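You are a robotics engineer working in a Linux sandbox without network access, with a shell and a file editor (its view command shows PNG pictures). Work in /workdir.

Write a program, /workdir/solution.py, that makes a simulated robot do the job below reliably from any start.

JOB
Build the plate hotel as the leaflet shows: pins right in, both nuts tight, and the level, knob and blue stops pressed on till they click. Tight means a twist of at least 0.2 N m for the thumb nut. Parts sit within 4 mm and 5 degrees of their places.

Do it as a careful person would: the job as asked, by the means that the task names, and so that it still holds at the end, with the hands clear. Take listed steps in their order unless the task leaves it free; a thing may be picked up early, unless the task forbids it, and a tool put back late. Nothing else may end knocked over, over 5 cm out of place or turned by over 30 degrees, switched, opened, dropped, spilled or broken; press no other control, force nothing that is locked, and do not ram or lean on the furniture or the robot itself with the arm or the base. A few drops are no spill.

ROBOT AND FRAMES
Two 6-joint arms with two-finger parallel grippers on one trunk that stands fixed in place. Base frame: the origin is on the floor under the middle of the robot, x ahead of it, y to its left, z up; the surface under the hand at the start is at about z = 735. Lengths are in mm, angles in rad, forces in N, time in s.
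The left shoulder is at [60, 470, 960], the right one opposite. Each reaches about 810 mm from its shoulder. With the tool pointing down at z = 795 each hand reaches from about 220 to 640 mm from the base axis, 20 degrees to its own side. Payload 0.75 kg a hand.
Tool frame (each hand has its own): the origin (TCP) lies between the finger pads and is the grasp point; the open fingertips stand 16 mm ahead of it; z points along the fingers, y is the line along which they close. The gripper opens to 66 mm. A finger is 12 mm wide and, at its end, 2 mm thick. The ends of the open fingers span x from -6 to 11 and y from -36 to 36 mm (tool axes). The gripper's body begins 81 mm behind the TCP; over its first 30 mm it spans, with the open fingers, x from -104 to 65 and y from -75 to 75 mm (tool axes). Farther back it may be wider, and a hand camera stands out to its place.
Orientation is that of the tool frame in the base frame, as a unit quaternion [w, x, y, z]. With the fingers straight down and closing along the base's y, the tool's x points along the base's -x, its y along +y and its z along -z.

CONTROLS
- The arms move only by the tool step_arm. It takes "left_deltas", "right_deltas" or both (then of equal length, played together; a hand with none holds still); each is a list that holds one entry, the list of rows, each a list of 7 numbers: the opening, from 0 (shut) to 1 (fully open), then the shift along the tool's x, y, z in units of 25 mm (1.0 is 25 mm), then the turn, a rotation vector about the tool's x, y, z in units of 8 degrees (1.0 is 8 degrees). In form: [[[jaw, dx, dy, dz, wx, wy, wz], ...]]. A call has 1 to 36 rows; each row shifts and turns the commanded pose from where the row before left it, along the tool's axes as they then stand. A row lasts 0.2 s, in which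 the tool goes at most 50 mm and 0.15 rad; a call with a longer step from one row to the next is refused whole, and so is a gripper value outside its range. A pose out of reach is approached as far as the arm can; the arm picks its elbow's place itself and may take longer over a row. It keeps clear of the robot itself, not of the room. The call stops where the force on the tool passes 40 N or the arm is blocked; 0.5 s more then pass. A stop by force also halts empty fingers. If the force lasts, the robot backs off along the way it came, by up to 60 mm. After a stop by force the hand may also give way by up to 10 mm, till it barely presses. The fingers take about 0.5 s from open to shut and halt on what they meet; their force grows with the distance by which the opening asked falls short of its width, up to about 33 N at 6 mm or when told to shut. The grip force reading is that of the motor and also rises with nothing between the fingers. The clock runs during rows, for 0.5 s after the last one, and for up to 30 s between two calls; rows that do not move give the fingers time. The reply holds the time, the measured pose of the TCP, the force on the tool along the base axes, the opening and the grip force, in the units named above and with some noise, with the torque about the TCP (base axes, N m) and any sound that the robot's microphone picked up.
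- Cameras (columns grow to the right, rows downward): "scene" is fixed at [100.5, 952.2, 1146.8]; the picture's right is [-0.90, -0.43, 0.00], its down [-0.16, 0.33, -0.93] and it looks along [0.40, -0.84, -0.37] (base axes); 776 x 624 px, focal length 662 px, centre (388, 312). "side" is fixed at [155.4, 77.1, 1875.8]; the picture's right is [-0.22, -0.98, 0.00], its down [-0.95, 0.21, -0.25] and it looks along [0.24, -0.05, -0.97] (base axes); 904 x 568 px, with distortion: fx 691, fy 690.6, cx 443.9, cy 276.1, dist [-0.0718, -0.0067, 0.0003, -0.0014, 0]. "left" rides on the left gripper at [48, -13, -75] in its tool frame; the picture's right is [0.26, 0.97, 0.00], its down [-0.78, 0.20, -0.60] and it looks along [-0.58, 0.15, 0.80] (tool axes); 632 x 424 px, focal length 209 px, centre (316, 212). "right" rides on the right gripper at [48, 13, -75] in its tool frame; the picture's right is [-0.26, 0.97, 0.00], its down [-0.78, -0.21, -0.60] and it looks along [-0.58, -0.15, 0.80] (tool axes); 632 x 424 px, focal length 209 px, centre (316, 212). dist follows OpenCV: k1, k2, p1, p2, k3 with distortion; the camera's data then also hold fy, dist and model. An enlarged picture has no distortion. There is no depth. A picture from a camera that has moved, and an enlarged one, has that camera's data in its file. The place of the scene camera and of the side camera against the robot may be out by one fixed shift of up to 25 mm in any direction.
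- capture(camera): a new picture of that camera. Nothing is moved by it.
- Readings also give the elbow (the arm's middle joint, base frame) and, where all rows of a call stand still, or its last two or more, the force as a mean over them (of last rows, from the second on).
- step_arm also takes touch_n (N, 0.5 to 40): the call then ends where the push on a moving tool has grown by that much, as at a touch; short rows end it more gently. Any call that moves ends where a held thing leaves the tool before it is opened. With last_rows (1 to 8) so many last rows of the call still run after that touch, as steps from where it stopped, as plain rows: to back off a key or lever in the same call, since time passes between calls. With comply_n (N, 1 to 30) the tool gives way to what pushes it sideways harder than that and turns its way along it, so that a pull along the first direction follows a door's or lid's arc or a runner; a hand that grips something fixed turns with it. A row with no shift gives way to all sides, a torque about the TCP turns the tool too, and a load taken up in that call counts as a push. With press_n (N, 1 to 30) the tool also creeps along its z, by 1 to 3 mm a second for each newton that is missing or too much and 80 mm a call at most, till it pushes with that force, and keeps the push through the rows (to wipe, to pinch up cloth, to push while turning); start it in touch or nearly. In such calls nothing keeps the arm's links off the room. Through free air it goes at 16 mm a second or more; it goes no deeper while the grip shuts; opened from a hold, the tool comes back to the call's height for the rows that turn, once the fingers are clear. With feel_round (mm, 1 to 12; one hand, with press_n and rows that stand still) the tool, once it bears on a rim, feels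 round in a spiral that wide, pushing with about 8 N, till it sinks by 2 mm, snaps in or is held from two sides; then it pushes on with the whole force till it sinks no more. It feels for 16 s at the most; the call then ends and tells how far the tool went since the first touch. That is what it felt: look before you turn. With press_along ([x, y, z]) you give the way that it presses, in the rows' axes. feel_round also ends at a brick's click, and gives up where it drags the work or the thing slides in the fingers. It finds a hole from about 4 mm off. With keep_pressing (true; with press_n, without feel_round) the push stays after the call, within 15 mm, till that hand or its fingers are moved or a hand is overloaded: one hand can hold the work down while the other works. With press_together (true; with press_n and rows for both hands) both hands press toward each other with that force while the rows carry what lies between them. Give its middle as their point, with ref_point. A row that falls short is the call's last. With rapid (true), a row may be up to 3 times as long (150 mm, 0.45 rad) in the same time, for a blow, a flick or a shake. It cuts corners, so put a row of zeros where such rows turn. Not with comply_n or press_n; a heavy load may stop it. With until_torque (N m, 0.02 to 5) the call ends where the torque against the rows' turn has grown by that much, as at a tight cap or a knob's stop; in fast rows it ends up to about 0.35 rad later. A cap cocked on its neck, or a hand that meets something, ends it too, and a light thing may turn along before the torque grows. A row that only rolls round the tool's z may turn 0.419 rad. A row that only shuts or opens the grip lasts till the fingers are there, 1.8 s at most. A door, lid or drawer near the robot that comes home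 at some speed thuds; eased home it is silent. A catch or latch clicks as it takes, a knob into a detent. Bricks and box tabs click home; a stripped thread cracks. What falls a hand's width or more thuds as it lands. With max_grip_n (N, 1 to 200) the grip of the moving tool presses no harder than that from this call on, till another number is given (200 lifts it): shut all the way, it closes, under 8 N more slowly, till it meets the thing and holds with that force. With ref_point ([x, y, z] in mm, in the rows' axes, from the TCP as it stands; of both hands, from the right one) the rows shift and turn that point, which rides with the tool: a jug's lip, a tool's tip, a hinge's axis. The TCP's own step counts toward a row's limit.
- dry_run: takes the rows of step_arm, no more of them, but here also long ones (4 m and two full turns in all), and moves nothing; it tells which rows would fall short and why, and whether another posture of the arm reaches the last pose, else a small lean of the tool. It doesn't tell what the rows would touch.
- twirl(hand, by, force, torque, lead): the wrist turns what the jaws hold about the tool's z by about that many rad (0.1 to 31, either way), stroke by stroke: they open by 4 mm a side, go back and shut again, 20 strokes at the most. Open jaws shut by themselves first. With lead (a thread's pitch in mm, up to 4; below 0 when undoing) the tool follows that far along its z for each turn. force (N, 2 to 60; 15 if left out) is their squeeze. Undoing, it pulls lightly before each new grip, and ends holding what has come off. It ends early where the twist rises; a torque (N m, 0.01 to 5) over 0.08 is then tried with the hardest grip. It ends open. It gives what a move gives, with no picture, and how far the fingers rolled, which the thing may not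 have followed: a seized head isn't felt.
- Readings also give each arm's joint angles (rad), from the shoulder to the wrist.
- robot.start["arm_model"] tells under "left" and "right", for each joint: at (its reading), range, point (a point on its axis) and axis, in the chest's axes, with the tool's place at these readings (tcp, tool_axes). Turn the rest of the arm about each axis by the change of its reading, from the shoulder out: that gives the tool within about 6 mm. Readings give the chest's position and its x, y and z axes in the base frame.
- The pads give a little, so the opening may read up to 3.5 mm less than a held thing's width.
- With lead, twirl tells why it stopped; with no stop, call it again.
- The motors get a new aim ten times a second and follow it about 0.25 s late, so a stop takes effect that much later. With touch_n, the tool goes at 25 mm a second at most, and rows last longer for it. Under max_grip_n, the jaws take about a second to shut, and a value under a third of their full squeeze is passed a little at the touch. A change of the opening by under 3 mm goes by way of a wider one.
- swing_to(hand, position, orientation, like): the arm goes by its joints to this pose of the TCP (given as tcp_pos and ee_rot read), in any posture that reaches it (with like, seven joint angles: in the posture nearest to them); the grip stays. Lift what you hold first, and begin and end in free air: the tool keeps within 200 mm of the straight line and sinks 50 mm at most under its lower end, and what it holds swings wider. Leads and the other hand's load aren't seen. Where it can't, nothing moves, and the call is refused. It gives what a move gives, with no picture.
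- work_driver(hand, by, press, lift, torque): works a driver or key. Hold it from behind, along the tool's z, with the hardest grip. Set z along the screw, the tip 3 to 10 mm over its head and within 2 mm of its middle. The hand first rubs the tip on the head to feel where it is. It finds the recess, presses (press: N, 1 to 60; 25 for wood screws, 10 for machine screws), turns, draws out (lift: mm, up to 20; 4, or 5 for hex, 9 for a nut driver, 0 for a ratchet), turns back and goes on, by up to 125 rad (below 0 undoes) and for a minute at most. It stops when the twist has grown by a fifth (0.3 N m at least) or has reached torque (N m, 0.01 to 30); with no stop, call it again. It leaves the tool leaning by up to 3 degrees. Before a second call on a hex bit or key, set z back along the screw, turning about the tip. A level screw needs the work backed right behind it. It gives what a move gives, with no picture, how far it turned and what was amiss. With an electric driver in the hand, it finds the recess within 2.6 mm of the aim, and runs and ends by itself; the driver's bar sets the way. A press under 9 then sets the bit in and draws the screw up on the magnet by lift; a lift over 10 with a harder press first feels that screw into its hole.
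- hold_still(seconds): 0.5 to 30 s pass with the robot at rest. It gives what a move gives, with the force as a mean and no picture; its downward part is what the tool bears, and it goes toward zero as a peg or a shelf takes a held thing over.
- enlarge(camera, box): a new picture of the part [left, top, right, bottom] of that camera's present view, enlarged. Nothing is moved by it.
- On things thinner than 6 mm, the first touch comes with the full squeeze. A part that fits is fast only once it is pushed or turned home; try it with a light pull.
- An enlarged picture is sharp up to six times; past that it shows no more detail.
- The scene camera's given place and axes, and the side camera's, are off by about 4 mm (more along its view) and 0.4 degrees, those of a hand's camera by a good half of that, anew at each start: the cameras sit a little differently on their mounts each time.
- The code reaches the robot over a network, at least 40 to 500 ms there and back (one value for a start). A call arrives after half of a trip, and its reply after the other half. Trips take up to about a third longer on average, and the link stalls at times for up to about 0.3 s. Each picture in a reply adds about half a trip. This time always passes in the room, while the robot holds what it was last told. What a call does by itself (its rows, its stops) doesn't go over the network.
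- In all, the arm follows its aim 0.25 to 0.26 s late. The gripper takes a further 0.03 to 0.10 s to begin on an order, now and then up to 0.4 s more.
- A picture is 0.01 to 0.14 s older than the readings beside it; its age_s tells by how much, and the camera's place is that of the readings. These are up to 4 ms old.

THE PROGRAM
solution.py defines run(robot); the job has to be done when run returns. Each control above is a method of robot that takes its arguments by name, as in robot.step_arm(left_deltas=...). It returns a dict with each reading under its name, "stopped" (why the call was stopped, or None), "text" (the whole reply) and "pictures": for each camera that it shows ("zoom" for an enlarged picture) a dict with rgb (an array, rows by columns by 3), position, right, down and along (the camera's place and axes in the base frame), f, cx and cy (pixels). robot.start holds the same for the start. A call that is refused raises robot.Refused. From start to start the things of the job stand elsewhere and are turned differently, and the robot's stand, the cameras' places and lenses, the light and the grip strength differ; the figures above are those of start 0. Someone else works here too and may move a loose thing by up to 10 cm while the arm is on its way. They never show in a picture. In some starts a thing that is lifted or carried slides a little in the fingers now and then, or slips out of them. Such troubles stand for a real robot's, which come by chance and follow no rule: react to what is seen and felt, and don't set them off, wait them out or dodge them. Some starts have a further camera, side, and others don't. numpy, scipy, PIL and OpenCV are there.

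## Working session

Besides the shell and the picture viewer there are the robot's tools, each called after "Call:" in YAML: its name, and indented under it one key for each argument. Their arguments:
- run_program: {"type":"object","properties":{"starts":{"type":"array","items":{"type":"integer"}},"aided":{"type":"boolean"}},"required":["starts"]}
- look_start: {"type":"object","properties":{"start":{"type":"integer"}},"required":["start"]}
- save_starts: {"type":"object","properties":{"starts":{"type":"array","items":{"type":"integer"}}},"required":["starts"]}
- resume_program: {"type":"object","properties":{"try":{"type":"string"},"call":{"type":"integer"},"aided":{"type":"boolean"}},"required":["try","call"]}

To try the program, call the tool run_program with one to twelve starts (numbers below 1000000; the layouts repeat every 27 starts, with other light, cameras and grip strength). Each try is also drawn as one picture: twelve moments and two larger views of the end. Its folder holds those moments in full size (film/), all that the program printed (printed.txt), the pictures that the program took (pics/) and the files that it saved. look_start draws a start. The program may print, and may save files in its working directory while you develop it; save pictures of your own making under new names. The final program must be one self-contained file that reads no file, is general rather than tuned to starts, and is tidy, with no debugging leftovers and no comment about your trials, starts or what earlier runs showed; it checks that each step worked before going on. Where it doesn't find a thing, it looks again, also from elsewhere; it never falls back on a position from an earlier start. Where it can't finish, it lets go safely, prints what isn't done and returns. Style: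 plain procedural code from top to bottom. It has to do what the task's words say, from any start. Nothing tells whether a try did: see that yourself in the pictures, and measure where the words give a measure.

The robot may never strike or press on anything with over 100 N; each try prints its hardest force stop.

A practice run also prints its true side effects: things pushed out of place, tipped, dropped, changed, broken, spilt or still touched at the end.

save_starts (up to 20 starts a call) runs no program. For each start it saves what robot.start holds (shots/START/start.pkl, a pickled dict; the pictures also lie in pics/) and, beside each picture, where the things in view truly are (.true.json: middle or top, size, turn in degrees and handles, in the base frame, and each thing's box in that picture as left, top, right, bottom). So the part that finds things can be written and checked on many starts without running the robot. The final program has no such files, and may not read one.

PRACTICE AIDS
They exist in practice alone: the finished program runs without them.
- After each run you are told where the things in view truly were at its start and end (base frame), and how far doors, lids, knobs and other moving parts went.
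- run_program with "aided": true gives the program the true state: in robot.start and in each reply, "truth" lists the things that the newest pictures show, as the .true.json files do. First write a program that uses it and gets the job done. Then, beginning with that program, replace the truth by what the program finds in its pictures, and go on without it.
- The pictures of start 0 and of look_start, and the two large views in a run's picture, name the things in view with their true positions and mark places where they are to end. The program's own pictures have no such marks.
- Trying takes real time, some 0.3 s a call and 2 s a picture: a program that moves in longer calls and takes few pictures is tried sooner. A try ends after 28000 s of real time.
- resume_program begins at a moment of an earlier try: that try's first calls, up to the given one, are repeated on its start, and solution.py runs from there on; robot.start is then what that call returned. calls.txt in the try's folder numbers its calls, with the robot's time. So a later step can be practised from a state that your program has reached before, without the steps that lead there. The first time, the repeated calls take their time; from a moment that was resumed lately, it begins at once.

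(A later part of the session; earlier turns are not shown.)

```bash
cd /workdir; cat src/i_find.py src/j_grip.py
```

```text
# ---------------------------------------------------------------- finding things on the table

KIT = {"foot": 1, "leaflet": 1, "nest": 4, "upright": 2, "bar": 1, "target": 1,
       "knob": 1, "level": 1, "pin": 2, "stop": 4, "post": 1, "nut": 2}
COLOURS = {"knob": "red", "level": "green", "pin": "yellow", "stop": "blue", "post": "dark", "nut": "dark"}
SEARCH = {"foot": ((0, 2 * pi), [0]), "leaflet": ((-2, -1.1), [0]), "bar": ((0, pi), [0]),
          **dict.fromkeys(("nest", "upright"), ((0, pi), [0, pi])),
          "pin": ((0, pi), [a + b for a in (0, pi) for b in (0, 0.4, -0.4)]),
          **dict.fromkeys(("post", "target"), ((0, pi), [0, 0.5, -0.5]))}
WHOLE_TABLE = 530, 0, 750


def ramp(value, lo, hi):
    return np.clip((value - lo) / (hi - lo), 0, 1).astype(np.float32)


def table_points(arm, uv):
    """Where the rays through these pixels meet the table's plane; far away for those that miss it."""
    camera = place(arm.camera)
    rays = np.c_[(uv - arm.lens.centre) / arm.lens.f, np.ones(len(uv))] @ camera[:3, :3].T
    return camera[:3, 3] + rays * (camera[2, 3] - TABLE) / np.maximum(-rays[:, 2:], 0.05)


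def colour_classes(tone, bench):
    """How well each pixel fits each class of colour, judged against the blue of the table."""
    red, green, blue = np.moveaxis(tone, 2, 0)
    light, warm, fresh = (red + green + blue) / 3, red - blue, green - (red + blue) / 2
    bluish = bench & (warm < np.percentile(warm[bench], 12) + 0.07)
    warm, fresh = warm - np.median(warm[bluish]), fresh - np.median(fresh[bluish])
    plain = (bench & (np.abs(warm) < 0.07)).astype(np.float32)
    total, weight = [cv2.blur(m, (121, 121)) for m in (plain * light, plain)]
    light = light - (total + 0.02 * np.median(light[bluish])) / (weight + 0.02)
    table = ramp(np.abs(warm), 0.17, 0.09) * ramp(light, 0.3, 0.15) * ramp(light, -0.9, -0.6)
    return dict(table=table, solid=1 - table, blue=ramp(warm, -0.1, -0.3),
                dark=ramp(light, -0.25, -0.55) * ramp(warm, 0, 0.12) * ramp(warm, 0.8, 0.6),
                red=ramp(warm, 0.5, 0.8) * ramp(fresh, -0.08, -0.2),
                green=ramp(warm, 0.15, 0.35) * ramp(fresh - 0.5 * warm, -0.17, -0.08) * ramp(fresh, 0.04, 0.12),
                yellow=ramp(warm, 0.4, 0.65) * ramp(fresh, -0.06, 0.04) * ramp(fresh - 0.5 * warm, -0.08, -0.17))


def colour_maps(arm, pictures):
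    """The classes of colour over the camera's whole view; "free" marks where the table could show."""
    camera, size = place(arm.camera), tuple(int(v) for v in arm.lens.size)
    uv = np.stack(np.meshgrid(np.arange(1.5, size[0], 4), np.arange(1.5, size[1], 4)), -1)
    points = table_points(arm, uv.reshape(-1, 2))
    free = unhidden(apply(inv(camera), points + 2 * EZ), blockers_for(arm, None, camera))
    bench = free & (np.abs(points[:, :2] - (530, 0)) < (360, 620)).all(1)
    free, bench = [cv2.resize(m.reshape(uv.shape[:2]).astype(np.uint8), size) > 0 for m in (free, bench)]
    maps = {"free": np.zeros(size[::-1], np.float32)}
    for picture in pictures:
        scale = arm.lens.f / picture.f
        M = np.c_[np.eye(2) * scale, arm.lens.centre - picture.centre * scale]
        tone = cv2.warpAffine(picture.tone, M, size, flags=cv2.INTER_NEAREST)
        shown = tone[..., 0] > 0
        if (shown & bench).sum() > 500:
            for name, image in dict(colour_classes(tone, shown & bench), free=free).items():
                maps.setdefault(name, 0 * maps["free"])[shown] = image[shown]
    return maps


def probes_of(thing, rest):
    """Pairs of a colour and points of a resting thing that show it: first inside it, then beside it."""
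    kind, shape, back = thing.kind, thing.shape, inv(rest)
    large = kind in ("foot", "leaflet")
    margin, top = (7, 70) if large else (5, np.inf)
    points = np.random.RandomState(0).uniform(shape.lo - 2 * margin, shape.hi + 2 * margin, (20000, 3))
    depth, feet = depth_outside(shape, points), apply(back, apply(rest, points) * (1, 1, 0))
    covered = sight_blocked(shape, apply(back, 1e4 * EZ), feet, 0.8 * margin).any(1)
    rim = np.minimum(points - shape.lo, shape.hi - points)[:, shape.hi - shape.lo > 100].min(1, initial=99)
    points = apply(rest, points)
    low = (points[:, 2] > 0) & (points[:, 2] < top)
    inside = points[(depth < -1) & low & ((rim > 5) & (rim < 16) if large else True)]
    beside = points[(depth > margin) & (depth < 1.5 * margin) & low & ~covered]
    probes = [(COLOURS.get(kind, "solid"), inside[:40]), ("table", beside[:40])]
    return probes + [("dark", points[(depth < 0) & (points[:, 2] > 22)][:24])] * (kind == "foot")


def map_values(arm, image, points):
    """The image's values at rows of points in the room; zero outside it."""
    uv = project(arm.lens, apply(inv(place(arm.camera)), points)).astype(np.float32)
    return np.vstack([cv2.remap(image, uv[k:k + 30000], None, cv2.INTER_NEAREST) for k in range(0, len(uv), 30000)])


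def likely_spots(arm, maps, probes, turns, near, count):
    """The places and turns on the table where the probes best fit the colours; near is (x, y, radius)."""
    colour, inside = probes[0]
    size = norm(inside[:, :2], axis=1).max()
    step = np.clip(size / 20, 2.5, 7)
    grid = np.stack(np.meshgrid(*[np.arange(c - near[2], c + near[2], step) for c in near[:2]], [TABLE]), -1)
    grid = grid.reshape(-1, 3)
    nearby = cv2.dilate(maps[colour] * maps["free"], np.ones((9, 9) if size > 90 else (1, 1)))
    grid = grid[(np.abs(grid[:, :2] - (530, 0)) < (360, 720)).all(1)
                & (map_values(arm, nearby, grid[:, None] + np.percentile(inside[:, 2], 25) * EZ)[:, 0] > 0.4)]
    if not len(grid):
        return []
    turns = np.arange(*turns, np.clip(2.2 * step / size, 0.07, 0.4))
    scores = np.ones((len(turns), len(grid)))
    for colour, points in probes:
        image = (maps[colour] - 0.6) * maps["free"]
        scores *= [1 + map_values(arm, image, grid[:, None] + points @ rot_z(a).T).mean(1) / 0.6 for a in turns]
    found = []
    while len(found) < count and scores.max() > 1.25:
        a, k = np.unravel_index(scores.argmax(), scores.shape)
        found.append(pose(rot_z(turns[a]), grid[k]))
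        scores[:, norm(grid - grid[k], axis=1) < 20 + size / 3] = 0
    return found


def set_on_table(thing, T, doubt):
    """Believes the thing to rest at T, give or take doubt in mm and a hundredth of that in rad."""
    thing.parent, thing.local = None, T
    level = [5, 0.04, 0.04] if thing.kind == "leaflet" else [0.3, 0.003, 0.003]
    loosen(thing, spread_at(upright_frame(thing), [doubt, doubt, *level, doubt / 100]), 0)


def rate_guess(arm, pictures, maps, thing, spot, rest, probes):
    """Fits the thing as resting near the spot; the fit's merit is zero if it is not there."""
    kind, shape = thing.kind, thing.shape
    set_on_table(thing, spot @ rest, 30)
    fit = fit_thing(arm, pictures, thing, np.clip(norm(shape.hi) / 20, 3, 10))
    fit.guess, T = thing.local, thing.local @ twist_pose(fit.change)
    inside, beside = [apply(T @ inv(rest), points)[None] for _, points in probes[:2]]
    shown = map_values(arm, maps["free"], np.hstack([inside, inside, beside])).mean()
    filled = map_values(arm, maps[probes[0][0]], inside).mean()
    others = gather([body_of(t) for t in room.things if t.kind not in ("unseen", "stand") and not rides_on(t, thing)])
    sound = (fit.match > 0.72 and fit.count > 15 and fit.surprise < 30 and filled > 0.45 * shown
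             and shown > {"foot": 0.6, "leaflet": 0.6, "nest": 0.75, "upright": 0.75}.get(kind, 0.88)
             and gap([(shape, T)], others, 0) > -4)
    fit.merit = sound * fit.match ** 2 * fit.score
    if room.verbose: print('   ',kind, spot[:2, 3], round(yaw_of(spot), 2), 'match',round(fit.match, 2), fit.count, round(fit.score), 'sur',round(fit.surprise, 1),'shown', round(shown, 2),'filled',round(filled,2),sound)
    return fit


def find_in_view(arm, pictures, thing, near=WHOLE_TABLE):
    """Looks for a missing thing in these pictures."""
    kind, rest, maps = thing.kind, KINDS[thing.kind].rest, colour_maps(arm, pictures)
    if "table" not in maps:
        return False
    probes = probes_of(thing, rest)
    turns, flips = SEARCH.get(kind, ((0, 0.01), [0]))
    for spot in likely_spots(arm, maps, probes, turns, near, 3):
        best = max((rate_guess(arm, pictures, maps, thing, spot @ pose(rot_z(a)), rest, probes) for a in flips),
                   key=lambda fit: fit.merit)
        if best.merit > 0:
            set_on_table(thing, best.guess, 30)
            correct(best.H, best.S, best.change, best.cov)
            room.missing.remove(thing)
            room.things.append(thing)
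            return True
    return False


def lose(thing):
    thing.built = False
    room.things.remove(thing)
    room.missing.append(thing)


def study(arm, pictures):
    """Follows up the known things in these pictures and looks for the missing ones."""
    for thing in sorted(room.things, key=lambda t: -norm(t.shape.hi)):
        if thing.kind in KIT and thing.kind != "leaflet":
            observe(arm, pictures, thing, 0.65)
    for kind in KIT:
        for thing in [t for t in room.missing if t.kind == kind]:
            if not find_in_view(arm, pictures, thing):
                break


SURVEY = [((480, 130), 430, (0, 15, 30), 0), ((330, 280), 420, (0, 15), 0), ((660, 280), 400, (0, 15, 30), 0),
          ((470, 60), 300, (45,), 1), ((470, 60), 300, (45,), -1)]
SECOND_LOOKS = [((x, y), 330, (0, 15, 30), quarter) for quarter in (0, 2)
                for x, y in ((700, 480), (300, 480), (500, 450), (290, 80), (720, 100), (520, 200))]


def scan(arm, views, needed=None):
    """Studies the table from these views on the arm's side, all of them or while needed() holds."""
    for (x, y), distance, leans, quarter in views:
        if needed is None or needed():
            arm.jaw = arm.jaw if load_of(arm) else OPEN
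            across = rot_z(arm.side * quarter * pi / 2) @ EY
            if go_and_view(arm, (x, -arm.side * y, TABLE), distance, leans, across):
                study(arm, shoot_clear_half(arm))


def look_for(kinds):
    """Searches the table for the missing things of these kinds."""
    def needed():
        return any(t.kind in kinds for t in room.missing)
    for views, arm in itertools.product((SECOND_LOOKS[:6], SURVEY[:3] + SECOND_LOOKS[6:]), room.arms[::-1]):
        if needed():
            park(other_arm(arm))
            scan(arm, views, needed)
    return not needed()


def survey():
    """Finds the kit and, from seeing it in many postures, the arms' offsets."""
    unseen = add_thing("unseen", None, np.eye(4))
    for arm in room.arms:
        park(other_arm(arm))
        scan(arm, SURVEY)
    look_for(KIT)
    room.things.remove(unseen)
    mark_bench()


def mark_bench():
    """Takes the ground that the kit covers as safe to put things on."""
    points = np.vstack([apply(place(t), skin_of(t.shape)) for t in room.things if t.kind in KIT] + [[450, 0, 0]])
    room.bench = points[:, :2].min(0), points[:, :2].max(0)
# ---------------------------------------------------------------- choosing a grip
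# A seat says where a kind of part belongs in a parent. The part enters along the seat's way,
# by its depth, and waits for that at the stage.

BACK_OFF, SPARE, LOW_LEAN = 65, 14, radians(70)


def make_seat(kind, parent, at, depth, force, way=-EZ, aside=None):
    stage = -way * (depth + 28) if aside is None else aside - way * (depth + 8)
    return Record(kind=kind, parent=parent, local=shift(at), depth=depth, force=force, way=way, stage=stage)


def seat_pose(seat):
    return seat.local if seat.parent is None else place(seat.parent) @ seat.local


@functools.cache
def grips_of(kind, rough=False):
    """The tool's poses on the part, each with the width that it grips."""
    found, grips = [], KINDS[kind].rough_grips if rough else KINDS[kind].grips
    for (point, across, width), angle, flip in itertools.product(grips, np.arange(48) * pi / 24, BOTH):
        along, closing = turn(across * angle) @ -EZ, flip * across
        R, rest = np.c_[np.cross(closing, along), closing, along], KINDS[kind].rest
        grip = pose(R, point - R @ PAD)
        grip = shift(rest[2, :3] * max(0, 2.5 - TABLE - height_of(finger_bodies(rest @ grip, width)))) @ grip
        if ((len(KINDS[kind].turns) != 24 or angle < pi) and lean_of(rest @ grip) < LOW_LEAN and gap(
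                finger_bodies(grip, width + 5) + [(HAND, grip)], gather([(KINDS[kind].shape, np.eye(4))]), 1) > 0):
            found.append((grip, width))
    return found


def lean_of(T):
    return np.arccos(np.clip(-T[2, 2], -1, 1))


def reach_through(arm, poses):
    """The joint angles for these tool poses and their awkwardness, if they join up."""
    path = []
    for T in poses:
        path.append(joints_for(arm, T))
        if path[-1] is None or np.abs(path[-1] - path[0]).max() > 1.1:
            return None
    return Record(poses=poses, path=path, cost=max(awkwardness(q) for q in path))


def pick_options(arm, T, kind, grip):
    """Ways to take a part at T by this grip: tool poses for gripping, coming and lifting."""
    found = []
    for symmetry in KINDS[kind].turns:
        tool = T @ symmetry @ grip
        if lean_of(tool) < LOW_LEAN:
            option = reach_through(arm, [tool, tool @ shift(0, 0, -BACK_OFF), shift(0, 0, 45) @ tool])
            if option:
                option.symmetry = symmetry
                option.cost += 0.6 * lean_of(tool) ** 2
                found.append(option)
    return sorted(found, key=lambda option: option.cost)


def seat_options(arm, seat, grip):
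    """Ways to seat a part by this grip: tool poses for seated, leaving and waiting at the stage."""
    found, goal = [], seat_pose(seat)
    least, most = (-LOW_LEAN, LOW_LEAN) if seat.parent is None else KINDS[seat.kind].tilts
    for symmetry in KINDS[seat.kind].turns:
        tool = goal @ symmetry @ grip
        if least <= np.copysign(lean_of(tool), tool[2, 0]) <= most:
            option = reach_through(arm, [tool, tool @ shift(0, 0, -50), shift(goal[:3, :3] @ seat.stage) @ tool])
            if option:
                option.symmetry = symmetry
                found.append(option)
    return sorted(found, key=lambda option: option.cost)


def crowding(arm, option, width, obstacles):
    """A cost for passing close to things, infinite if the hand would touch one, and for poses that have failed."""
    q, cost = option.path, 0
    for angles in q[0], (q[0] + q[1]) / 2, q[1], q[2]:
        bodies = arm_bodies(arm, angles, min(width + SPARE, OPEN))
        tips, hand = gap(bodies[:2], obstacles, 9), gap(bodies[2:4], obstacles, min(20, height_of(bodies[2:4])))
        if tips < 2 or hand < 7 or height_of(bodies[:2]) < 2:
            return np.inf
        cost = max(cost, (9 - tips) / 5 + (20 - hand) / 12)
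    misses = [twist_of(inv(T) @ option.poses[0]) for T in room.letdowns]
    return cost + sum(0.8 for miss in misses if norm(miss[:3]) < 15 and norm(miss[3:]) < 0.4)


def seen_near(arm, shape, T, point, blockers):
    """How many of the shape's edge samples near a point show; all as seen from the camera."""
    edges = edges_in_view([arm.lens], [(shape, np.eye(4))], T, blockers, 1)
    return (norm(apply(T, edges[:, :3]) - point, axis=1) < 35).sum()


def blindness(arm, seat, option, grip, width):
    """A cost for not seeing the seat and the part's leading end from the stage."""
    if seat.parent is None:
        return 0
    back, shape, goal = inv(option.poses[2] @ arm.camera.local), KINDS[seat.kind].shape, seat_pose(seat)
    fingers = [(s, back @ T, 0.8) for s, T in finger_bodies(option.poses[2], width)]
    others = [(t.shape, back @ place(t), 0.3) for t in room.things if t.built and t is not seat.parent]
    part, tip = back @ option.poses[2] @ inv(grip), leading_end(seat.kind)
    counts = [seen_near(arm, shape, part, apply(part, tip), fingers),
              seen_near(arm, seat.parent.shape, back @ place(seat.parent),
                        apply(back @ goal, tip - seat.depth * seat.way), fingers + others + [(shape, part, 0.3)])]
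    return sum(1.5 * np.exp(-count / 25) for count in counts)


def leading_end(kind):
    return np.array({"nest": (0, 83, 0), "pin": (0, 29, 0)}.get(kind, (0, 0, 0)), float)


def best_of(options, penalty):
    """The cheapest of options that are sorted by cost, once a penalty is added."""
    best = None
    for option in options:
        if best is not None and option.cost >= best.total - 0.15:
            break
        option.total = option.cost + penalty(option)
        if option.total < (np.inf if best is None else best.total):
            best = option
    return best


def all_but(parts):
    return gather([body_of(t) for t in room.things if t not in parts])


def bare_plans(kind, rough=False):
    return [Record(arm=arm, grip=grip, width=width, total=float(rough))
            for arm in room.arms for grip, width in grips_of(kind, rough)]


def all_picks(part, obstacles, bound=np.inf):
    """Yields the ways to take the part by any grip."""
    plans = bare_plans(part.kind) + bare_plans(part.kind, True)
    return filter(None, (with_pick(plan, part, obstacles, bound) for plan in plans))


def with_pick(plan, part, obstacles, bound=np.inf):
    """The plan with the best way to take the part added, if the two cost less than bound."""
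    options = [o for o in pick_options(plan.arm, place(part), part.kind, plan.grip) if plan.total + o.cost < bound]
    pick = best_of(options, lambda option: crowding(plan.arm, option, plan.width, obstacles))
    if pick and plan.total + pick.total < bound:
        return Record(**{**vars(plan), "part": part, "pick": pick, "total": plan.total + pick.total})
    return None


def with_put(plan, seat, obstacles, bound=np.inf):
    """The plan with the best way into the seat added, if the two cost less than bound."""
    options = [o for o in seat_options(plan.arm, seat, plan.grip) if plan.total + o.cost < bound]
    put = best_of(options, lambda option: crowding(plan.arm, option, plan.width, obstacles))
    total = plan.total + put.total if put else np.inf
    if put and seat.parent is not None:
        far_side = plan.arm.side * (seat_pose(seat) - place(things_of("foot")[0]))[1, 3] > 35
        total += blindness(plan.arm, seat, put, plan.grip, plan.width) + 3.5 * far_side
    return Record(**{**vars(plan), "seat": seat, "put": put, "total": total}) if total < bound else None


def by_cost(plans):
    return sorted(filter(None, plans), key=lambda plan: plan.total)


def complete(halves, add, what, obstacles, bound=np.inf):
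    """The cheapest plan under bound that add makes of one of the half plans, or None."""
    best = None
    for half in halves:
        if half.total < bound - 0.15:
            best = add(half, what, obstacles, bound) or best
            bound = best.total if best else bound
    return best


def free_spots(part):
    """Yields seats on the table with room around them, in a mixed order that starts near the part."""
    rest, obstacles = KINDS[part.kind].rest, all_but([part])
    lo, hi = np.maximum(room.bench[0], (205, -620)), np.minimum(room.bench[1], (800, 620))
    draws = room.chance.uniform((*lo, -pi, 0.2, 0), (*hi, pi, 1, 200), (4000, 5))
    for x, y, yaw, _, _ in draws[np.argsort(norm(draws[:, :2] - centre_of(part)[:2], axis=1) * draws[:, 3] + draws[:, 4])]:
        spot = make_seat(part.kind, None, (0, 0, 0), 0, 0, -rest[2, :3])
        spot.local = pose(rot_z(yaw), (x, y, TABLE)) @ rest
        outline = apply(spot.local, skin_of(part.shape))[:, :2]
        if (outline > lo).all() and (outline < hi).all() and gap([(part.shape, spot.local)], obstacles, 15) >= 15:
            yield spot


def lying_at(part, spot):
    return Record(**{**vars(part), "local": spot.local})


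def plan_by_table(part, puts, bound):
    """The first of two moves by way of the table that end with one of puts and cost less than bound."""
    obstacles, best = all_but([part]), None
    picks = by_cost(all_picks(part, obstacles))
    for count, spot in enumerate(free_spots(part) if picks else ()):
        if count > (40 if best else 120 if bound < np.inf else 700):
            break
        second = complete(puts, with_pick, lying_at(part, spot), obstacles, bound - picks[0].total)
        first = second and complete(picks, with_put, spot, obstacles, bound - second.total)
        if first:
            best, bound = first, first.total + second.total
            best.both = bound
    return best


def plan_next(parts, seats):
    """The best way to bring one of the parts into one of the seats, or first to a better spot; or None."""
    obstacles = all_but(parts)
    puts = by_cost(with_put(plan, seat, obstacles) for plan in bare_plans(parts[0].kind) for seat in seats)
    best = next(iter(by_cost(complete(puts, with_pick, part, all_but([part])) for part in parts)), None)
    if puts and parts[0].kind != "target" and not (best and best.total < 4):
        bound = best.total - 1 if best else np.inf
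        for part in sorted(parts, key=lambda part: -puts[0].arm.side * centre_of(part)[1], reverse=True):
            first = plan_by_table(part, puts, bound)
            best, bound = (first, first.both - 0.5) if first else (best, bound)
    return best
```

```bash
cd /workdir; cat src/k_work.py
```

```text
# ---------------------------------------------------------------- keeping track of things that stray

def look_over(arm, points, margin):
    """The camera's whole view and, if the points fill little of it, an enlargement of them."""
    part = frame_round(arm, points, margin)
    return [shoot(arm)] + ([] if part is None else [shoot(arm, part)])


def play_of(thing):
    """The covariance by which the thing may stray without being noticed."""
    if thing.parent is None:
        return spread_at(upright_frame(thing), [1.5, 1.5, 0.05, 0.001, 0.001, 0.015])
    if any(thing.parent is arm.tool for arm in room.arms):
        return spread_at(inv(thing.local) @ shift(PAD), [1.5, 0.1, 1.5, 0.006, 0.06, 0.006])
    spread = [0.3, 0.4, 0.2, 0.015, 0.008, 0.012] if thing.kind == "upright" else [0.4, 0.4, 0.6, 0.015, 0.015, 0.015]
    return spread_at(shift(leading_end(thing.kind)), spread)


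def stray(thing, scale):
    """Lets the thing stray by so many times its play: from where it was, or about its home if it has one."""
    kept = 1
    if thing.built and thing.home is not None:
        kept = np.sqrt(max(1 - scale ** 2, 0))
        thing.local = blend(thing.home, thing.local, kept)
    loosen(thing, play_of(thing) * scale ** 2, kept)


def belief():
    return room.cov.copy(), [t.local for t in room.things]


def believe(state):
    room.cov = state[0].copy()
    for thing, local in zip(room.things, state[1]):
        thing.local = local


def follow_up(arm, pictures, thing, least=0.6):
    """Observes a thing that may have strayed, and takes it to have strayed no more than it must."""
    before, fits = belief(), []
    for scale in (0.08, 1, 3.5):
        for loose in [t for t in room.things if rides_on(thing, t)]:
            stray(loose, scale)
        fit = fit_thing(arm, pictures, thing, thorough=scale > 1)
        fit.state = belief()
        believe(before)
        if fit.count < 12 and scale < 1:
            return None
        if fit.match >= least and fit.surprise < 25:
            fits.append(fit)
    for fit in fits:
        if fit.score + 4 > 0.96 * max(other.score for other in fits):
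            believe(fit.state)
            correct(fit.H, fit.S, fit.change, fit.cov)
            return True
    return False


def lies_reversed(arm, pictures, thing):
    """Whether a thing on the table fits the pictures better end for end; if so, that is taken in."""
    if thing.parent is not None or thing.kind not in ("nest", "upright", "pin"):
        return False
    before, fits = belief(), []
    for angle in 0, pi:
        T, middle = place(thing), shift(centre_of(thing))
        set_on_table(thing, middle @ pose(rot_z(angle)) @ inv(middle) @ T, 12)
        fits.append((fit_thing(arm, pictures, thing, thorough=True), belief()))
        believe(before)
    (straight, _), (fit, state) = fits
    if fit.match < 0.75 or fit.match < straight.match + 0.07:
        return False
    believe(state)
    correct(fit.H, fit.S, fit.change, fit.cov)
    return True


def look_at(arm, thing, margin=12):
    """Whether the thing shows about where and how it is believed to be; None if that is out of sight."""
    pictures = look_over(arm, apply(place(thing), skin_of(thing.shape)), margin)
    return follow_up(arm, pictures, thing) and not lies_reversed(arm, pictures, thing)


def look_again(arm, thing, middle=None):
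    """Looks for a thing that has just been missed: where it was, then on the table round that."""
    middle = centre_of(thing) if middle is None else middle
    for distance, leans in (200, (0, 15, 30, 45)), (330, (0, 15, 30)), (260, (30, 45)):
        if go_and_view(arm, middle, distance, leans):
            if thing in room.things and look_at(arm, thing):
                return True
            if not thing.built and thing in room.things:
                lose(thing)
            if thing in room.missing and find_in_view(arm, shoot_clear_half(arm), thing, (*middle[:2], 170)):
                return True
    if thing in room.things:
        lose(thing)
    return False


# ---------------------------------------------------------------- taking a part

def steer(arm, goal, point=PAD, tolerance=0.7, tries=3):
    """Brings the tool to the goal, till this point of it is within the tolerance."""
    for _ in range(tries):
        if norm(apply(goal, point) - apply(place(arm.tool), point)) > tolerance and not glide(arm, goal):
            return False
    return True


def holds(arm, width):
    return max(width - 5, 1.2) < arm.width < width + 4


def reach_for(arm, thing, grip, width, approach):
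    """Comes by these joint angles and shuts the fingers on the thing. Backs away and looks if that fails."""
    arm.jaw = min(width + SPARE, OPEN)
    if not travel(arm, approach):
        return False
    if look_at(arm, thing):
        goal = place(thing) @ grip
        if glide(arm, goal @ shift(0, 0, -12), 14) and steer(arm, goal, PAD, 1.2):
            set_jaw(arm, 0)
            if holds(arm, width):
                return True
        let_go(arm, width)
        if look_at(arm, thing):
            return False
    look_again(arm, thing)
    return False


def let_go(arm, width):
    """Opens the fingers, leaves what they held where it is and backs away."""
    set_jaw(arm, min(width + SPARE - 2, OPEN))
    T = place(arm.tool)
    return any(glide(arm, shift(0, 0, up) @ T @ shift(0, 0, -back))
               for back, up in ((50, 0), (30, 0), (20, 20), (0, 25)))


def grasp(plan, approach):
    """Grips the part where it is; the fingers centre and square it between them."""
    arm, part, grip = plan.arm, plan.part, plan.pick.symmetry @ plan.grip
    park(other_arm(arm))
    if not reach_for(arm, part, grip, plan.width, approach):
        return False
    if part.shape is TARGET_IN_HOLDER:
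        add_thing("holder", None, place(part))
        part.shape = KINDS["target"].shape
    hand_over(part, arm.tool)
    part.built = False
    pads = inv(part.local) @ shift(PAD)
    loosen(part, spread_at(pads, [0.3, 2.5, 0.3, 0.04, 0.01, 0.06]))
    measure(part, arm.tool, inv(grip), spread_at(pads, [30, 0.15, 30, 0.006, 1, 0.006]))
    return True


def take(plan):
    if not grasp(plan, plan.pick.path[1]):
        return False
    glide(plan.arm, shift(0, 0, 45) @ place(plan.arm.tool))
    if not look_at(plan.arm, plan.part, 8):
        set_jaw(plan.arm, 0, 3)
    return True


# ---------------------------------------------------------------- fitting a part

SNAP_FITS = "knob", "stop", "level"


def tool_at(plan, offset):
    """The tool's pose that holds the part at this offset from its seat."""
    return seat_pose(plan.seat) @ shift(offset) @ plan.put.symmetry @ inv(plan.part.local @ plan.pick.symmetry)


def offset_of(plan):
    """Where the part's leading end is, from where it belongs."""
    tip = leading_end(plan.part.kind)
    return apply(inv(seat_pose(plan.seat)) @ place(plan.part), tip) - tip


def still_out(plan):
    return -offset_of(plan) @ plan.seat.way


def way_in_hand(plan):
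    return (inv(place(plan.arm.tool)) @ seat_pose(plan.seat))[:3, :3] @ plan.seat.way


def has_snapped():
    return max(room.heard.rfind("snap"), room.heard.rfind("click")) > room.heard.rfind("pop")


def has_entered(plan):
    inside = still_out(plan) < plan.seat.depth - 3 and norm(np.cross(offset_of(plan), plan.seat.way)) < 6
    return inside or (plan.seat.kind in SNAP_FITS and has_snapped())


def is_home(plan):
    """Whether the part is right in and square; a long one must not be turned aside either."""
    kind, way = plan.seat.kind, plan.seat.way
    tilt = turn_vector(inv(seat_pose(plan.seat) @ plan.put.symmetry @ inv(plan.pick.symmetry)) @ place(plan.part))
    aside = {"nest": 2.3, "upright": 6, "bar": 6, "post": 6, "target": 6}.get(kind, 360)
    return (norm(offset_of(plan)) < 4 and still_out(plan) < 2.5
            and norm(np.cross(tilt, way)) < radians(6) and abs(tilt @ way) < radians(aside))


def look_at_fit(plan):
    """Looks at the part's leading end and at the mouth of its seat. False if either isn't there."""
    arm, part, seat = plan.arm, plan.part, plan.seat
    tip = leading_end(part.kind)
    points = [apply(place(part), tip), apply(seat_pose(seat), tip - seat.depth * seat.way)]
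    pictures = look_over(arm, points, np.clip(norm(part.shape.hi - part.shape.lo) / 1.5, 22, 34))
    return False not in [follow_up(arm, pictures, thing) for thing in (part, seat.parent)]


def search_pattern(way):
    """Offsets across the way, from the middle outward."""
    a, b = [axis for axis in np.eye(3) if axis @ way == 0]
    rings = (0, 2), (1.2, 5), (2.3, 5)
    return [r * (a * cos(2.4 * k + r) + b * sin(2.4 * k + r)) for r, count in rings for k in range(count)]


def sink_to_mouth(plan, aside):
    """Brings the part just short of the mouth in short steps, so that no joint turns back."""
    seat, corrections = plan.seat, 0
    for _ in range(6):
        above = still_out(plan) - seat.depth
        corrections += above < 4.5
        if corrections > 2 or (corrections and norm(np.cross(offset_of(plan) - aside, seat.way)) < 0.7):
            break
        height = min(above - 0.3, max(3.5, 0.55 * above))
        glide(plan.arm, tool_at(plan, aside - seat.way * (seat.depth + height)))


def enter(plan, aside, feel):
    """Tries to bring the part's leading end into the mouth of its seat, if need be by feel."""
    arm, seat = plan.arm, plan.seat
    glide(arm, tool_at(plan, aside - seat.way * (seat.depth + 11)))
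    look_at_fit(plan)
    sink_to_mouth(plan, aside)
    if holds(arm, plan.width):
        bear_on(arm, line_to(arm, tool_at(plan, aside - seat.way * (seat.depth - 7)), 2.5) or [arm.q])
        if not has_entered(plan):
            relax(arm)
            if feel:
                command(arm, [arm.aim], press_n=4, feel_round=4, press_along=way_in_hand(plan).tolist())
                stand_easy(arm)
        look_at_fit(plan)


def push_home(plan):
    """Slides the entered part to the end of its way and presses it there, a snap fit till it clicks."""
    arm, seat = plan.arm, plan.seat
    snaps = seat.kind in SNAP_FITS
    bear_on(arm, line_to(arm, tool_at(plan, seat.way * 2), 5) or [arm.q])
    for newtons in (8, 13, 18, 23, 27) if snaps else (seat.force,):
        if not (snaps and has_snapped()):
            force = way_in_hand(plan) * newtons
            press(arm, np.r_[force, np.cross(PAD, force)])
    relax(arm)
    look_at_fit(plan)
    return has_snapped() if snaps else is_home(plan)


def can_go_on(plan):
    """Whether the part is still held, and so that the hand can bring it home."""
    q = joints_for(plan.arm, tool_at(plan, 2 * plan.seat.way))
    return (holds(plan.arm, plan.width) and q is not None
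            and gap(arm_bodies(plan.arm, q, plan.width)[2:4], all_but([plan.part]), 2) >= 2)


def insert(plan):
    """Brings the held part home from the stage, or from where it already is; else takes it back to the stage."""
    arm, seat, room.heard = plan.arm, plan.seat, ""
    for count, aside in enumerate(search_pattern(seat.way)):
        if can_go_on(plan) and (count or not has_entered(plan)):
            enter(plan, aside, count % 2 and len(KINDS[seat.kind].turns) == 24)
        if not can_go_on(plan):
            break
        if has_entered(plan) and push_home(plan):
            return True
    if holds(arm, plan.width):
        for step in seat.way * min(still_out(plan) - seat.depth - 8, 0), seat.stage + seat.way * (seat.depth + 8):
            glide(arm, shift(seat_pose(seat)[:3, :3] @ step) @ place(arm.tool))
    return False


def carry(plan):
    """Takes the held part to the stage of its seat."""
    for _ in range(3):
        stage = joints_for(plan.arm, tool_at(plan, plan.seat.stage))
        if holds(plan.arm, plan.width) and stage is not None and travel(plan.arm, stage):
            return holds(plan.arm, plan.width)
    return False


def release(plan):
    """Leaves the part in its seat, and looks whether it stays there."""
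    arm, part, seat = plan.arm, plan.part, plan.seat
    hand_over(part, seat.parent)
    part.built, part.plan = seat.parent is not None, plan
    home = seat.local @ plan.put.symmetry @ inv(plan.pick.symmetry)
    if part.built:
        part.home = None if part.kind == "nut" else home
        loosen(part, play_of(part))
        measure(part, seat.parent, home, play_of(part))
    else:
        set_on_table(part, shift(*part.local[:2, 3] - home[:2, 3], 0) @ home, 3)
    let_go(arm, plan.width)
    part.fast = part.kind in SNAP_FITS and has_snapped()
    if not look_at(arm, part):
        look_again(arm, part)


def set_down(plan):
    """Lowers the held part onto its spot on the table."""
    arm, way = plan.arm, plan.seat.way
    look_at(arm, plan.part, 8)
    steer(arm, tool_at(plan, -4 * way))
    bear_on(arm, line_to(arm, tool_at(plan, 3 * way), 3) or [arm.q])
    relax(arm)
    release(plan)


def give_up(plan):
    """Gets rid of a part that did not go in: puts it on the table, or looks where it has fallen."""
    arm, part = plan.arm, plan.part
    if holds(arm, plan.width):
        room.letdowns += [plan.pick.poses[0], plan.put.poses[0]]
        held = Record(**{**vars(plan), "grip": inv(part.local @ plan.pick.symmetry), "total": 0})
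        obstacles = gather(surroundings(arm))
        downs = filter(None, (with_put(held, spot, obstacles, 3) for spot in free_spots(part)))
        for down in itertools.islice(downs, 8):
            if holds(arm, plan.width) and carry(down):
                return set_down(down)
    places = plan.pick.poses[0][:3, 3], centre_of(part)
    hand_over(part, None)
    lose(part)
    let_go(arm, plan.width)
    return any(look_again(arm, part, (*point[:2], TABLE)) for point in places)


def fit_in(plan):
    """Inserts the held part and lets go of it. One that slips there may have stayed in the seat."""
    if insert(plan) or not holds(plan.arm, plan.width):
        release(plan)
    else:
        give_up(plan)


def move_part(plan):
    """Takes a part to its seat, or to a spot on the table."""
    if not take(plan):
        room.letdowns.append(plan.pick.poses[0])
    elif not carry(plan):
        give_up(plan)
    elif plan.seat.parent is None:
        set_down(plan)
    elif look_at_fit(plan) or look_at_fit(plan):
        fit_in(plan)
    else:
        give_up(plan)
        look_again(plan.arm, things_of("foot")[0])


def press_in_again(part):
    """Grips a part that is in its seat and pushes it home once more."""
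    plan = part.plan
    approach = joints_for(plan.arm, place(part) @ plan.pick.symmetry @ plan.grip @ shift(0, 0, -50))
    if approach is not None and grasp(plan, approach):
        fit_in(plan)
```

```bash
cd /workdir; cat src/l_nut.py src/m_site.py src/z_run.py; cat dev/t_plan.py
```

```text
# ---------------------------------------------------------------- screwing a nut down
# The hand cannot reach the studs from straight above. It leans, and swings round the stud in strokes.

NUT_DOWN, NUT_WIDTH, PITCH, TIGHT = 195.2, 26, 1.0, 0.27


def stroke_for(arm, stud, grip, obstacles):
    """The longest run of clockwise turns of this grip about the stud that the arm can swing through."""
    best, run, last = [], [], None
    for angle in -np.arange(80) * radians(7.5):
        q = joints_for(arm, stud @ pose(rot_z(angle)) @ grip)
        if q is not None:
            bodies = arm_bodies(arm, q, NUT_WIDTH + SPARE)
            if awkwardness(q) > 0.7 or gap(bodies[2:4], obstacles, 12) < 12 or gap(bodies[:2], obstacles, 1) < 1:
                q = None
        if q is None or (run and np.abs(q - last).max() > 0.3):
            run = []
        if q is not None:
            run, last = run + [angle], q
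        best = max(best, run[:20], key=len)
    return best


def plan_stroke(nut):
    """The arm, the grip and the turns that give the longest stroke."""
    stud = place(nut.parent) @ shift(0, 0, NUT_DOWN)
    obstacles = all_but([nut])
    return max((Record(arm=arm, grip=grip, turns=stroke_for(arm, stud, grip, obstacles))
                for arm in room.arms for grip, _ in grips_of("nut") if lean_of(grip) < radians(48)),
               key=lambda stroke: len(stroke.turns) - lean_of(stroke.grip))


def swing(stroke, nut, turns, lower=0):
    """The joint angles for these turns of the grip about the stud; the last step is slowed."""
    stud = place(nut.parent) @ shift(0, 0, nut.local[2, 3] - lower)
    turns = [*turns[:-1], *np.interp([0.55, 0.85, 1], [0, 1], turns[-2:])]
    path = [joints_for(stroke.arm, stud @ pose(rot_z(angle)) @ stroke.grip) for angle in turns]
    return [q for q in path if q is not None] or [stroke.arm.q]


def height_of_nut(arm, nut):
    """Looks at the nut. Returns how far it stands above the tie bar, or None if it is not on the stud."""
    pictures = look_over(arm, [centre_of(nut)], 35)
    loosen(nut, np.diag([0, 0, 0.4, 0, 0, 0]))
    seen = [follow_up(arm, pictures, thing) for thing in (things_of("bar", True)[0], nut.parent, nut)]
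    return nut.local[2, 3] - NUT_DOWN if seen[2] else None


def screw_down(nut):
    """Turns the nut till it sits on the bar and twice in a row resists with the tight torque."""
    stroke = plan_stroke(nut)
    arm, turns, stalls, height = stroke.arm, stroke.turns, 0, None
    park(other_arm(arm))
    arm.jaw = NUT_WIDTH + SPARE
    if len(turns) < 5 or not (travel(arm, swing(stroke, nut, turns[1::-1], -22)[-1])):
        return False
    height_of_nut(arm, nut)
    glide(arm, true_pose(arm, swing(stroke, nut, turns[1::-1])[-1]))
    for count in range(int(16 * pi / PITCH / (turns[0] - turns[-1])) + 15):
        if count % 5 == 0 or stalls or height is None:
            height = height_of_nut(arm, nut)
        steer(arm, true_pose(arm, swing(stroke, nut, turns[1::-1])[-1]), PAD, 2.5, 2)
        set_jaw(arm, 0)
        before, gripped = place(arm.tool), holds(arm, NUT_WIDTH)
        steps = np.arange(turns[0], turns[-1], -0.04)[1:25] if stalls else turns[1:]
        free = not gripped or bear_on(arm, swing(stroke, nut, steps, 1.5), until_torque=TIGHT)
        turned = norm(turn_vector(inv(before) @ place(arm.tool)))
        nut.local[2, 3] = max(NUT_DOWN, nut.local[2, 3] - PITCH * turned / (2 * pi))
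        stalls = 0 if free else stalls + 1
        set_jaw(arm, NUT_WIDTH + SPARE)
        if not gripped or (stalls > 1 and height is not None and height < 1.8) or stalls > 5:
            break
        back = [angle for angle in turns[::-1] if turns[0] - angle < turned - 0.05]
        follow(arm, swing(stroke, nut, [turns[0] - turned] + back + turns[:1] * (not back)))
    let_go(arm, NUT_WIDTH)
    nut.fast = gripped and 1 < stalls <= 5
# ---------------------------------------------------------------- making room
# The hands can build the hotel only with its front toward them, and cannot reach behind its tower.

SITE = pose(rot_z(-pi / 2), (440, -30, TABLE))
LAG = 0.14
PLATE = make_shape([box(-165, 165, -100, 100, 0, 55, 8)])
TOWER = make_shape([box(-90, 90, 55, 95, 0, 240, 8)])
SHELVES = make_shape([box(-110, 110, -105, 55, 0, 165, 8)])


def stands_well(foot):
    miss = twist_of(inv(SITE) @ place(foot))
    return abs(miss[0]) < 75 and -60 < miss[1] < 35 and abs(miss[5]) < 0.12


def way_of(foot):
    """The poses by which the foot is drawn near, then to the middle, and then turned.

    The turn ends LAG beyond the site, since the soft arms trail by that much.
    """
    T, way = place(foot), []
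    beyond = SITE @ pose(rot_z(np.copysign(LAG, yaw_of(inv(T) @ SITE))))
    stops = [T, pose(T[:3, :3], (SITE[0, 3], *T[1:3, 3])), pose(T[:3, :3], (*SITE[:2, 3], T[2, 3])), SITE, beyond]
    for A, B in zip(stops, stops[1:]) if not stands_well(foot) else ():
        move = twist_of(inv(A) @ B)
        count = int(max(norm(move[:3]) / 15, norm(move[3:]) / 0.1))
        way += [blend(A, B, (k + 1) / count) for k in range(count)]
    return way


def loose_parts():
    """The parts that may be moved about on the table, the largest first."""
    return sorted((t for t in room.things if t.kind in KIT and t.kind not in ("foot", "leaflet", "target")
                   and t.parent is None), key=lambda t: -np.prod(t.shape.hi - t.shape.lo))


def can_be_taken(part, site):
    """Whether a hand will get at the part when its turn comes."""
    built = {"upright": [], **dict.fromkeys(("pin", "bar", "nut", "knob"), [TOWER])}.get(part.kind, [TOWER, SHELVES])
    obstacles = gather([(shape, site) for shape in [KINDS["foot"].shape] + built]
                       + [body_of(t) for t in room.things if t.kind in ("stand", "leaflet", "target")])
    return any(all_picks(part, obstacles, 2.7))


def put_aside(part, lies_badly):
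    """Takes the part to a free spot where it does not lie badly. False if there is no way to."""
    obstacles = all_but([part])
    picks = by_cost(all_picks(part, obstacles))
    spots = (spot for spot in free_spots(part) if picks and not lies_badly(lying_at(part, spot)))
    plans = filter(None, (complete(picks, with_put, spot, obstacles) for spot in itertools.islice(spots, 150)))
    plans = by_cost(itertools.islice(plans, 3))
    if plans:
        move_part(plans[0])
    return bool(plans)


def clear_around(parts):
    """Moves one neighbour away from these parts."""
    near = gather([body_of(part) for part in parts])

    def distance(other):
        return gap([body_of(other)], near, 90)
    return any(put_aside(other, lambda t: distance(t) < 90)
               for other in sorted(loose_parts(), key=distance) if other not in parts and distance(other) < 90)


def hauls_for(arm, foot, way):
    """The grips on the foot by which the arm can follow the start of the way."""
    found = []
    for grip, width in grips_of("foot"):
        path = []
        for T in [place(foot) @ grip @ shift(0, 0, -BACK_OFF)] + [T @ grip for T in [place(foot)] + way[:12]]:
            q = joints_for(arm, T)
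            if q is None or awkwardness(q) > 0.9 or (path and np.abs(q - path[-1]).max() > 0.6):
                break
            path.append(q)
        if len(path) > 2 and lean_of(grip) < radians(55):
            found.append(Record(arm=arm, grip=grip, width=width, path=path, point=apply(grip, PAD)))
    return found


def plan_haul(foot, way, obstacles):
    """A grip for each hand, far apart, with which both follow the way for long; or none."""
    def merit(pair):
        lever = min(norm(pair[0].point - pair[1].point), 220)
        shallow = sum(hand.point[2] < 22 for hand in pair)
        return min(len(hand.path) - 2 for hand in pair) * lever ** 2 * (lever > 100) / (
            1 + 3 * shallow + sum(0.3 * lean_of(hand.grip) ** 2 for hand in pair))

    def is_clear(pair):
        for angles in zip(*[hand.path for hand in pair]):
            left, right = [arm_bodies(hand.arm, q, hand.width + SPARE) for hand, q in zip(pair, angles)]
            if gap(left, gather(right), 25) < 25 or gap(left[:4] + right[:4], obstacles, 8) < 8:
                return False
        return True
    pairs = sorted(itertools.product(*[hauls_for(arm, foot, way) for arm in room.arms]), key=merit, reverse=True)
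    return next((pair for pair in pairs if merit(pair) > 0 and is_clear(pair)), ())


def haul(foot, hands):
    """Grips the foot with both hands and slides it over the table."""
    holding = []
    for hand in hands:
        if reach_for(hand.arm, foot, hand.grip, hand.width, hand.path[0]):
            holding.append(hand)
    if len(holding) == 2:
        count = min(len(hand.path) for hand in hands)
        paths = [np.linspace(a, b, 3)[1:] for hand in hands
                 for a, b in zip([hand.arm.q] + hand.path[2:count], hand.path[2:count])]
        play([(hand.arm, aims_for(hand.arm, path)) for hand, path in zip(hands, np.reshape(paths, (2, -1, 6)))])
        for hand in hands:
            relax(hand.arm)
        now, own = [apply(place(hand.arm.tool), PAD) for hand in hands], [hand.point for hand in hands]
        R = rot_z(np.arctan2(*(now[1] - now[0])[1::-1]) - np.arctan2(*(own[1] - own[0])[1::-1]))
        set_on_table(foot, pose(R, (*(np.mean(now, 0) - R @ np.mean(own, 0))[:2], TABLE)), 5)
    for hand in holding:
        let_go(hand.arm, hand.width)
    if not look_at(hands[0].arm, foot):
        look_again(hands[0].arm, foot)


def make_room(foot):
    """Brings the foot to where it can be worked on, and first every part out of its way and into reach."""
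    def lies_badly(part, margin=22):
        return gap([body_of(part)], swept, margin) < margin or not can_be_taken(part, SITE if way else place(foot))
    for _ in range(45):
        if not look_for(["foot"]):
            return False
        way = way_of(foot)
        hands = plan_haul(foot, way, all_but([foot]))
        wanted = hands or plan_haul(foot, way, all_but([foot] + loose_parts()))
        swept = gather([(PLATE, T) for T in way] + [body for hand in wanted for q in hand.path
                                                    for body in arm_bodies(hand.arm, q, hand.width + SPARE)[:4]])
        if not any(put_aside(part, lies_badly) for part in loose_parts() if lies_badly(part, 8)):
            if not hands:
                break
            haul(foot, hands)
    return stands_well(foot)
# ---------------------------------------------------------------- the job

def set_up(robot):
    vars(room).update(robot=robot, cov=np.zeros((0, 0)), nodes=[], things=[], missing=[], heard="", letdowns=[],
                      chance=np.random.RandomState(0), verbose=0)
    stand = add_thing("stand", None, np.eye(4), [0.1, 0.1, 12, 0.002, 0.002, 0.001])
    room.arms = [add_arm(name, stand, robot.start) for name in ("left", "right")]
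    for arm in room.arms:
        calibrate_camera(arm, make_picture(robot.start["pictures"][arm.name]))
    for kind, count in KIT.items():
        for _ in range(count):
            lose(add_thing(kind, None, np.eye(4)))
    next(t for t in room.missing if t.kind == "target").shape = TARGET_IN_HOLDER


def part_in(seat):
    return next((t for t in things_of(seat.kind, True)
                 if t.parent is seat.parent and norm(t.local[:3, 3] - seat.local[:3, 3]) < 25), None)


def is_done(part):
    """Whether a part that has been put in needs no more work."""
    return part.fast if part.kind in ("nut", *SNAP_FITS) else is_home(part.plan)


def fill(seats):
    """Fits a part into each of the seats. Returns whether that worked."""
    kind = seats[0].kind
    for _ in range(8 * len(seats)):
        unfinished = [part for part in map(part_in, seats) if part and not is_done(part)]
        empty = [seat for seat in seats if not part_in(seat)]
        if unfinished:
            (screw_down if kind == "nut" else press_in_again)(unfinished[0])
        elif empty:
            look_for([kind, "foot"])
            plan = things_of("foot") and things_of(kind) and plan_next(things_of(kind), empty)
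            if plan:
                move_part(plan)
            elif not (things_of("foot") and things_of(kind) and clear_around(things_of(kind))):
                return False
        else:
            return True
    return False


def steps():
    """The leaflet's steps: for each a name and the seats to fill."""
    foot = things_of("foot")[0]
    yield "uprights", [make_seat("upright", foot, (x, 75.8, 14), 40, 8) for x in (-60, 60)]
    pins = [make_seat("pin", foot, (x, 61.8, 34), 29, 8, EY) for x in (-60, 60)]
    yield "pins", pins
    yield "tie bar", [make_seat("bar", foot, (0, 75.8, 199.2), 23, 5)]
    uprights = things_of("upright", True)
    yield "thumb nuts", [make_seat("nut", upright, (0, 0, NUT_DOWN + 6.8), 6, 3) for upright in uprights]
    yield "knob", [make_seat("knob", things_of("bar", True)[0], (0, 0, 10), 12, 20)]
    for pin in things_of("pin", True):
        press_in_again(pin)
    yield "pins", pins
    for name, height in ("lower", 49.9), ("upper", 120.2):
        nests = [make_seat("nest", u, (0, -93.1, height), 21.8, 4, aside=-25 * EY) for u in uprights]
        yield name + " nests", nests
        yield name + " stops", [make_seat("stop", part_in(nest), (0, -74.6, 29.8), 10, 20) for nest in nests]
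        yield name + " nests", nests
    yield "post", [make_seat("post", foot, (138, -59.8, 14), 16, 10)]
    yield "level", [make_seat("level", foot, (-135.3, -59.8, 14), 6, 20)]
    yield "camera target", [make_seat("target", things_of("post", True)[0], (0, 0, 44), 14, 4)]


def build():
    if not (things_of("foot") and make_room(things_of("foot")[0])):
        print("Not done: the foot could not be found or brought into reach, and nothing is built.")
        return
    for name, seats in steps():
        if not fill(seats):
            print("Not done:", name, "and the steps after it.")
            return


def run(robot):
    set_up(robot)
    survey()
    build()
    for arm in room.arms:
        park(arm)
exec(open('dev/t_find.py').read().split("if __name__")[0]);exec(open('dev/plan_pic.py').read())
PARK=np.array([-0.25, -0.6, 1.9, 0, 1.3, 0])
def world(s,foot=None):
    st=pickle.load(open(f'shots/{s}/start.pkl','rb'));set_up(Record(start=st))
    for a in room.arms: set_joints(a,PARK)
    for t in truths(s):
        k=names[t['name']];c=t['centre'];R=rot_z(radians(t['yaw']))
        m=[u for u in room.missing if u.kind==k]
        if not m: continue
        T=pose(R,(c[0],c[1],TABLE))@KINDS[k].rest;m[0].local=T
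        m[0].local=shift(*(np.array(c)-centre_of(m[0]))[:2],0)@T
        room.missing.remove(m[0]);room.things.append(m[0])
    extra=pickle.load(open('data/extra.pkl','rb')).get(int(s)%27)
    if extra is None:
        y=0
        extra=[('leaflet',pose(rot_z(-pi/2),(690,290,TABLE))@KINDS['leaflet'].rest)]
        for k,p in(('knob',(560,400)),('level',(560,480)),('stop',(660,-250)),('stop',(640,-340)),('stop',(600,250)),('stop',(600,200))):
            for d in np.random.RandomState(1).normal(0,30,(50,2)):
                T=shift(*(p+d),TABLE)
                if gap([(KINDS[k].shape,T)],gather([body_of(t) for t in room.things]+[(KINDS[a].shape,b) for a,b in extra]),35)>=35: extra.append((k,T));break
    for k,T in extra:
        m=[u for u in room.missing if u.kind==k]
        if m and all(norm(T[:2,3]-place(t)[:2,3])>20 for t in things_of(k)): m[0].local=T;room.missing.remove(m[0]);room.things.append(m[0])
    if foot is not None: things_of('foot')[0].local=foot
    mark_bench()
def show(plan):
    a=plan.arm;f=lambda o:f"lean {np.degrees(lean_of(o.poses[0])):.0f} az {np.degrees(np.arctan2(o.poses[0][1,2],o.poses[0][0,2])):.0f} cam {'low' if o.poses[0][2,0]<0 else 'top'} c {o.cost:.1f}+{o.total-o.cost:.1f}"
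    return f"{plan.part.kind} w{plan.width} {a.name} | pick {f(plan.pick)} | put {f(plan.put)} | total {plan.total:.1f}"
log=[];ims=[];VERB=0
def press_in_again(p): pass
def look_for(k): return True
def is_done(p): return True
def move_part(plan):
    part,seat=plan.part,plan.seat
    if VERB: print(seat_pose(seat)[:3,3].round(),show(plan))
    if seat.parent is None: log.append(part.kind[:4]+'>')
    if plan.total>4: log.append(f'{part.kind}:{plan.total:.1f}')
    assert part in room.things;part.parent,part.local,part.built,part.shape=seat.parent,seat.local,seat.parent is not None,KINDS[part.kind].shape
def haul(foot,hands):
    n=min(len(h.path) for h in hands)-2;foot.local=way_of(foot)[n-1];log.append(f'haul{n}/{norm(hands[0].point-hands[1].point):.0f}')
def sim(s,foot=None):
    world(s,foot);F=things_of('foot')[0];log.clear();t=time.process_time();head=f'{s} {place(F)[:2,3].round()} {np.degrees(yaw_of(place(F))):.0f}'
    if not make_room(F): log.append('ROOM FAIL')
    log.append('|');ims.append(plan_pic(s))
    for name,seats in steps():
        if not fill(seats):
            for seat in [x for x in seats if not part_in(x)]:
                k=seat.kind
                if things_of(k):
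                    part=things_of(k)[0];log.append(f'{k}:FAIL@{centre_of(part)[:2].round()},{np.degrees(yaw_of(place(part))):.0f}')
                    part.parent,part.local,part.built=seat.parent,seat.local,True
                else: log.append(k+':none')
    print(head,' '.join(log),f'{time.process_time()-t:.0f}s',flush=True)
if __name__=='__main__':
    VERB=int(sys.argv[1])
    for s in sys.argv[2:]: sim(s)
    mont(ims,f'v/p{sys.argv[2]}.png',cols=2,w=675)
```

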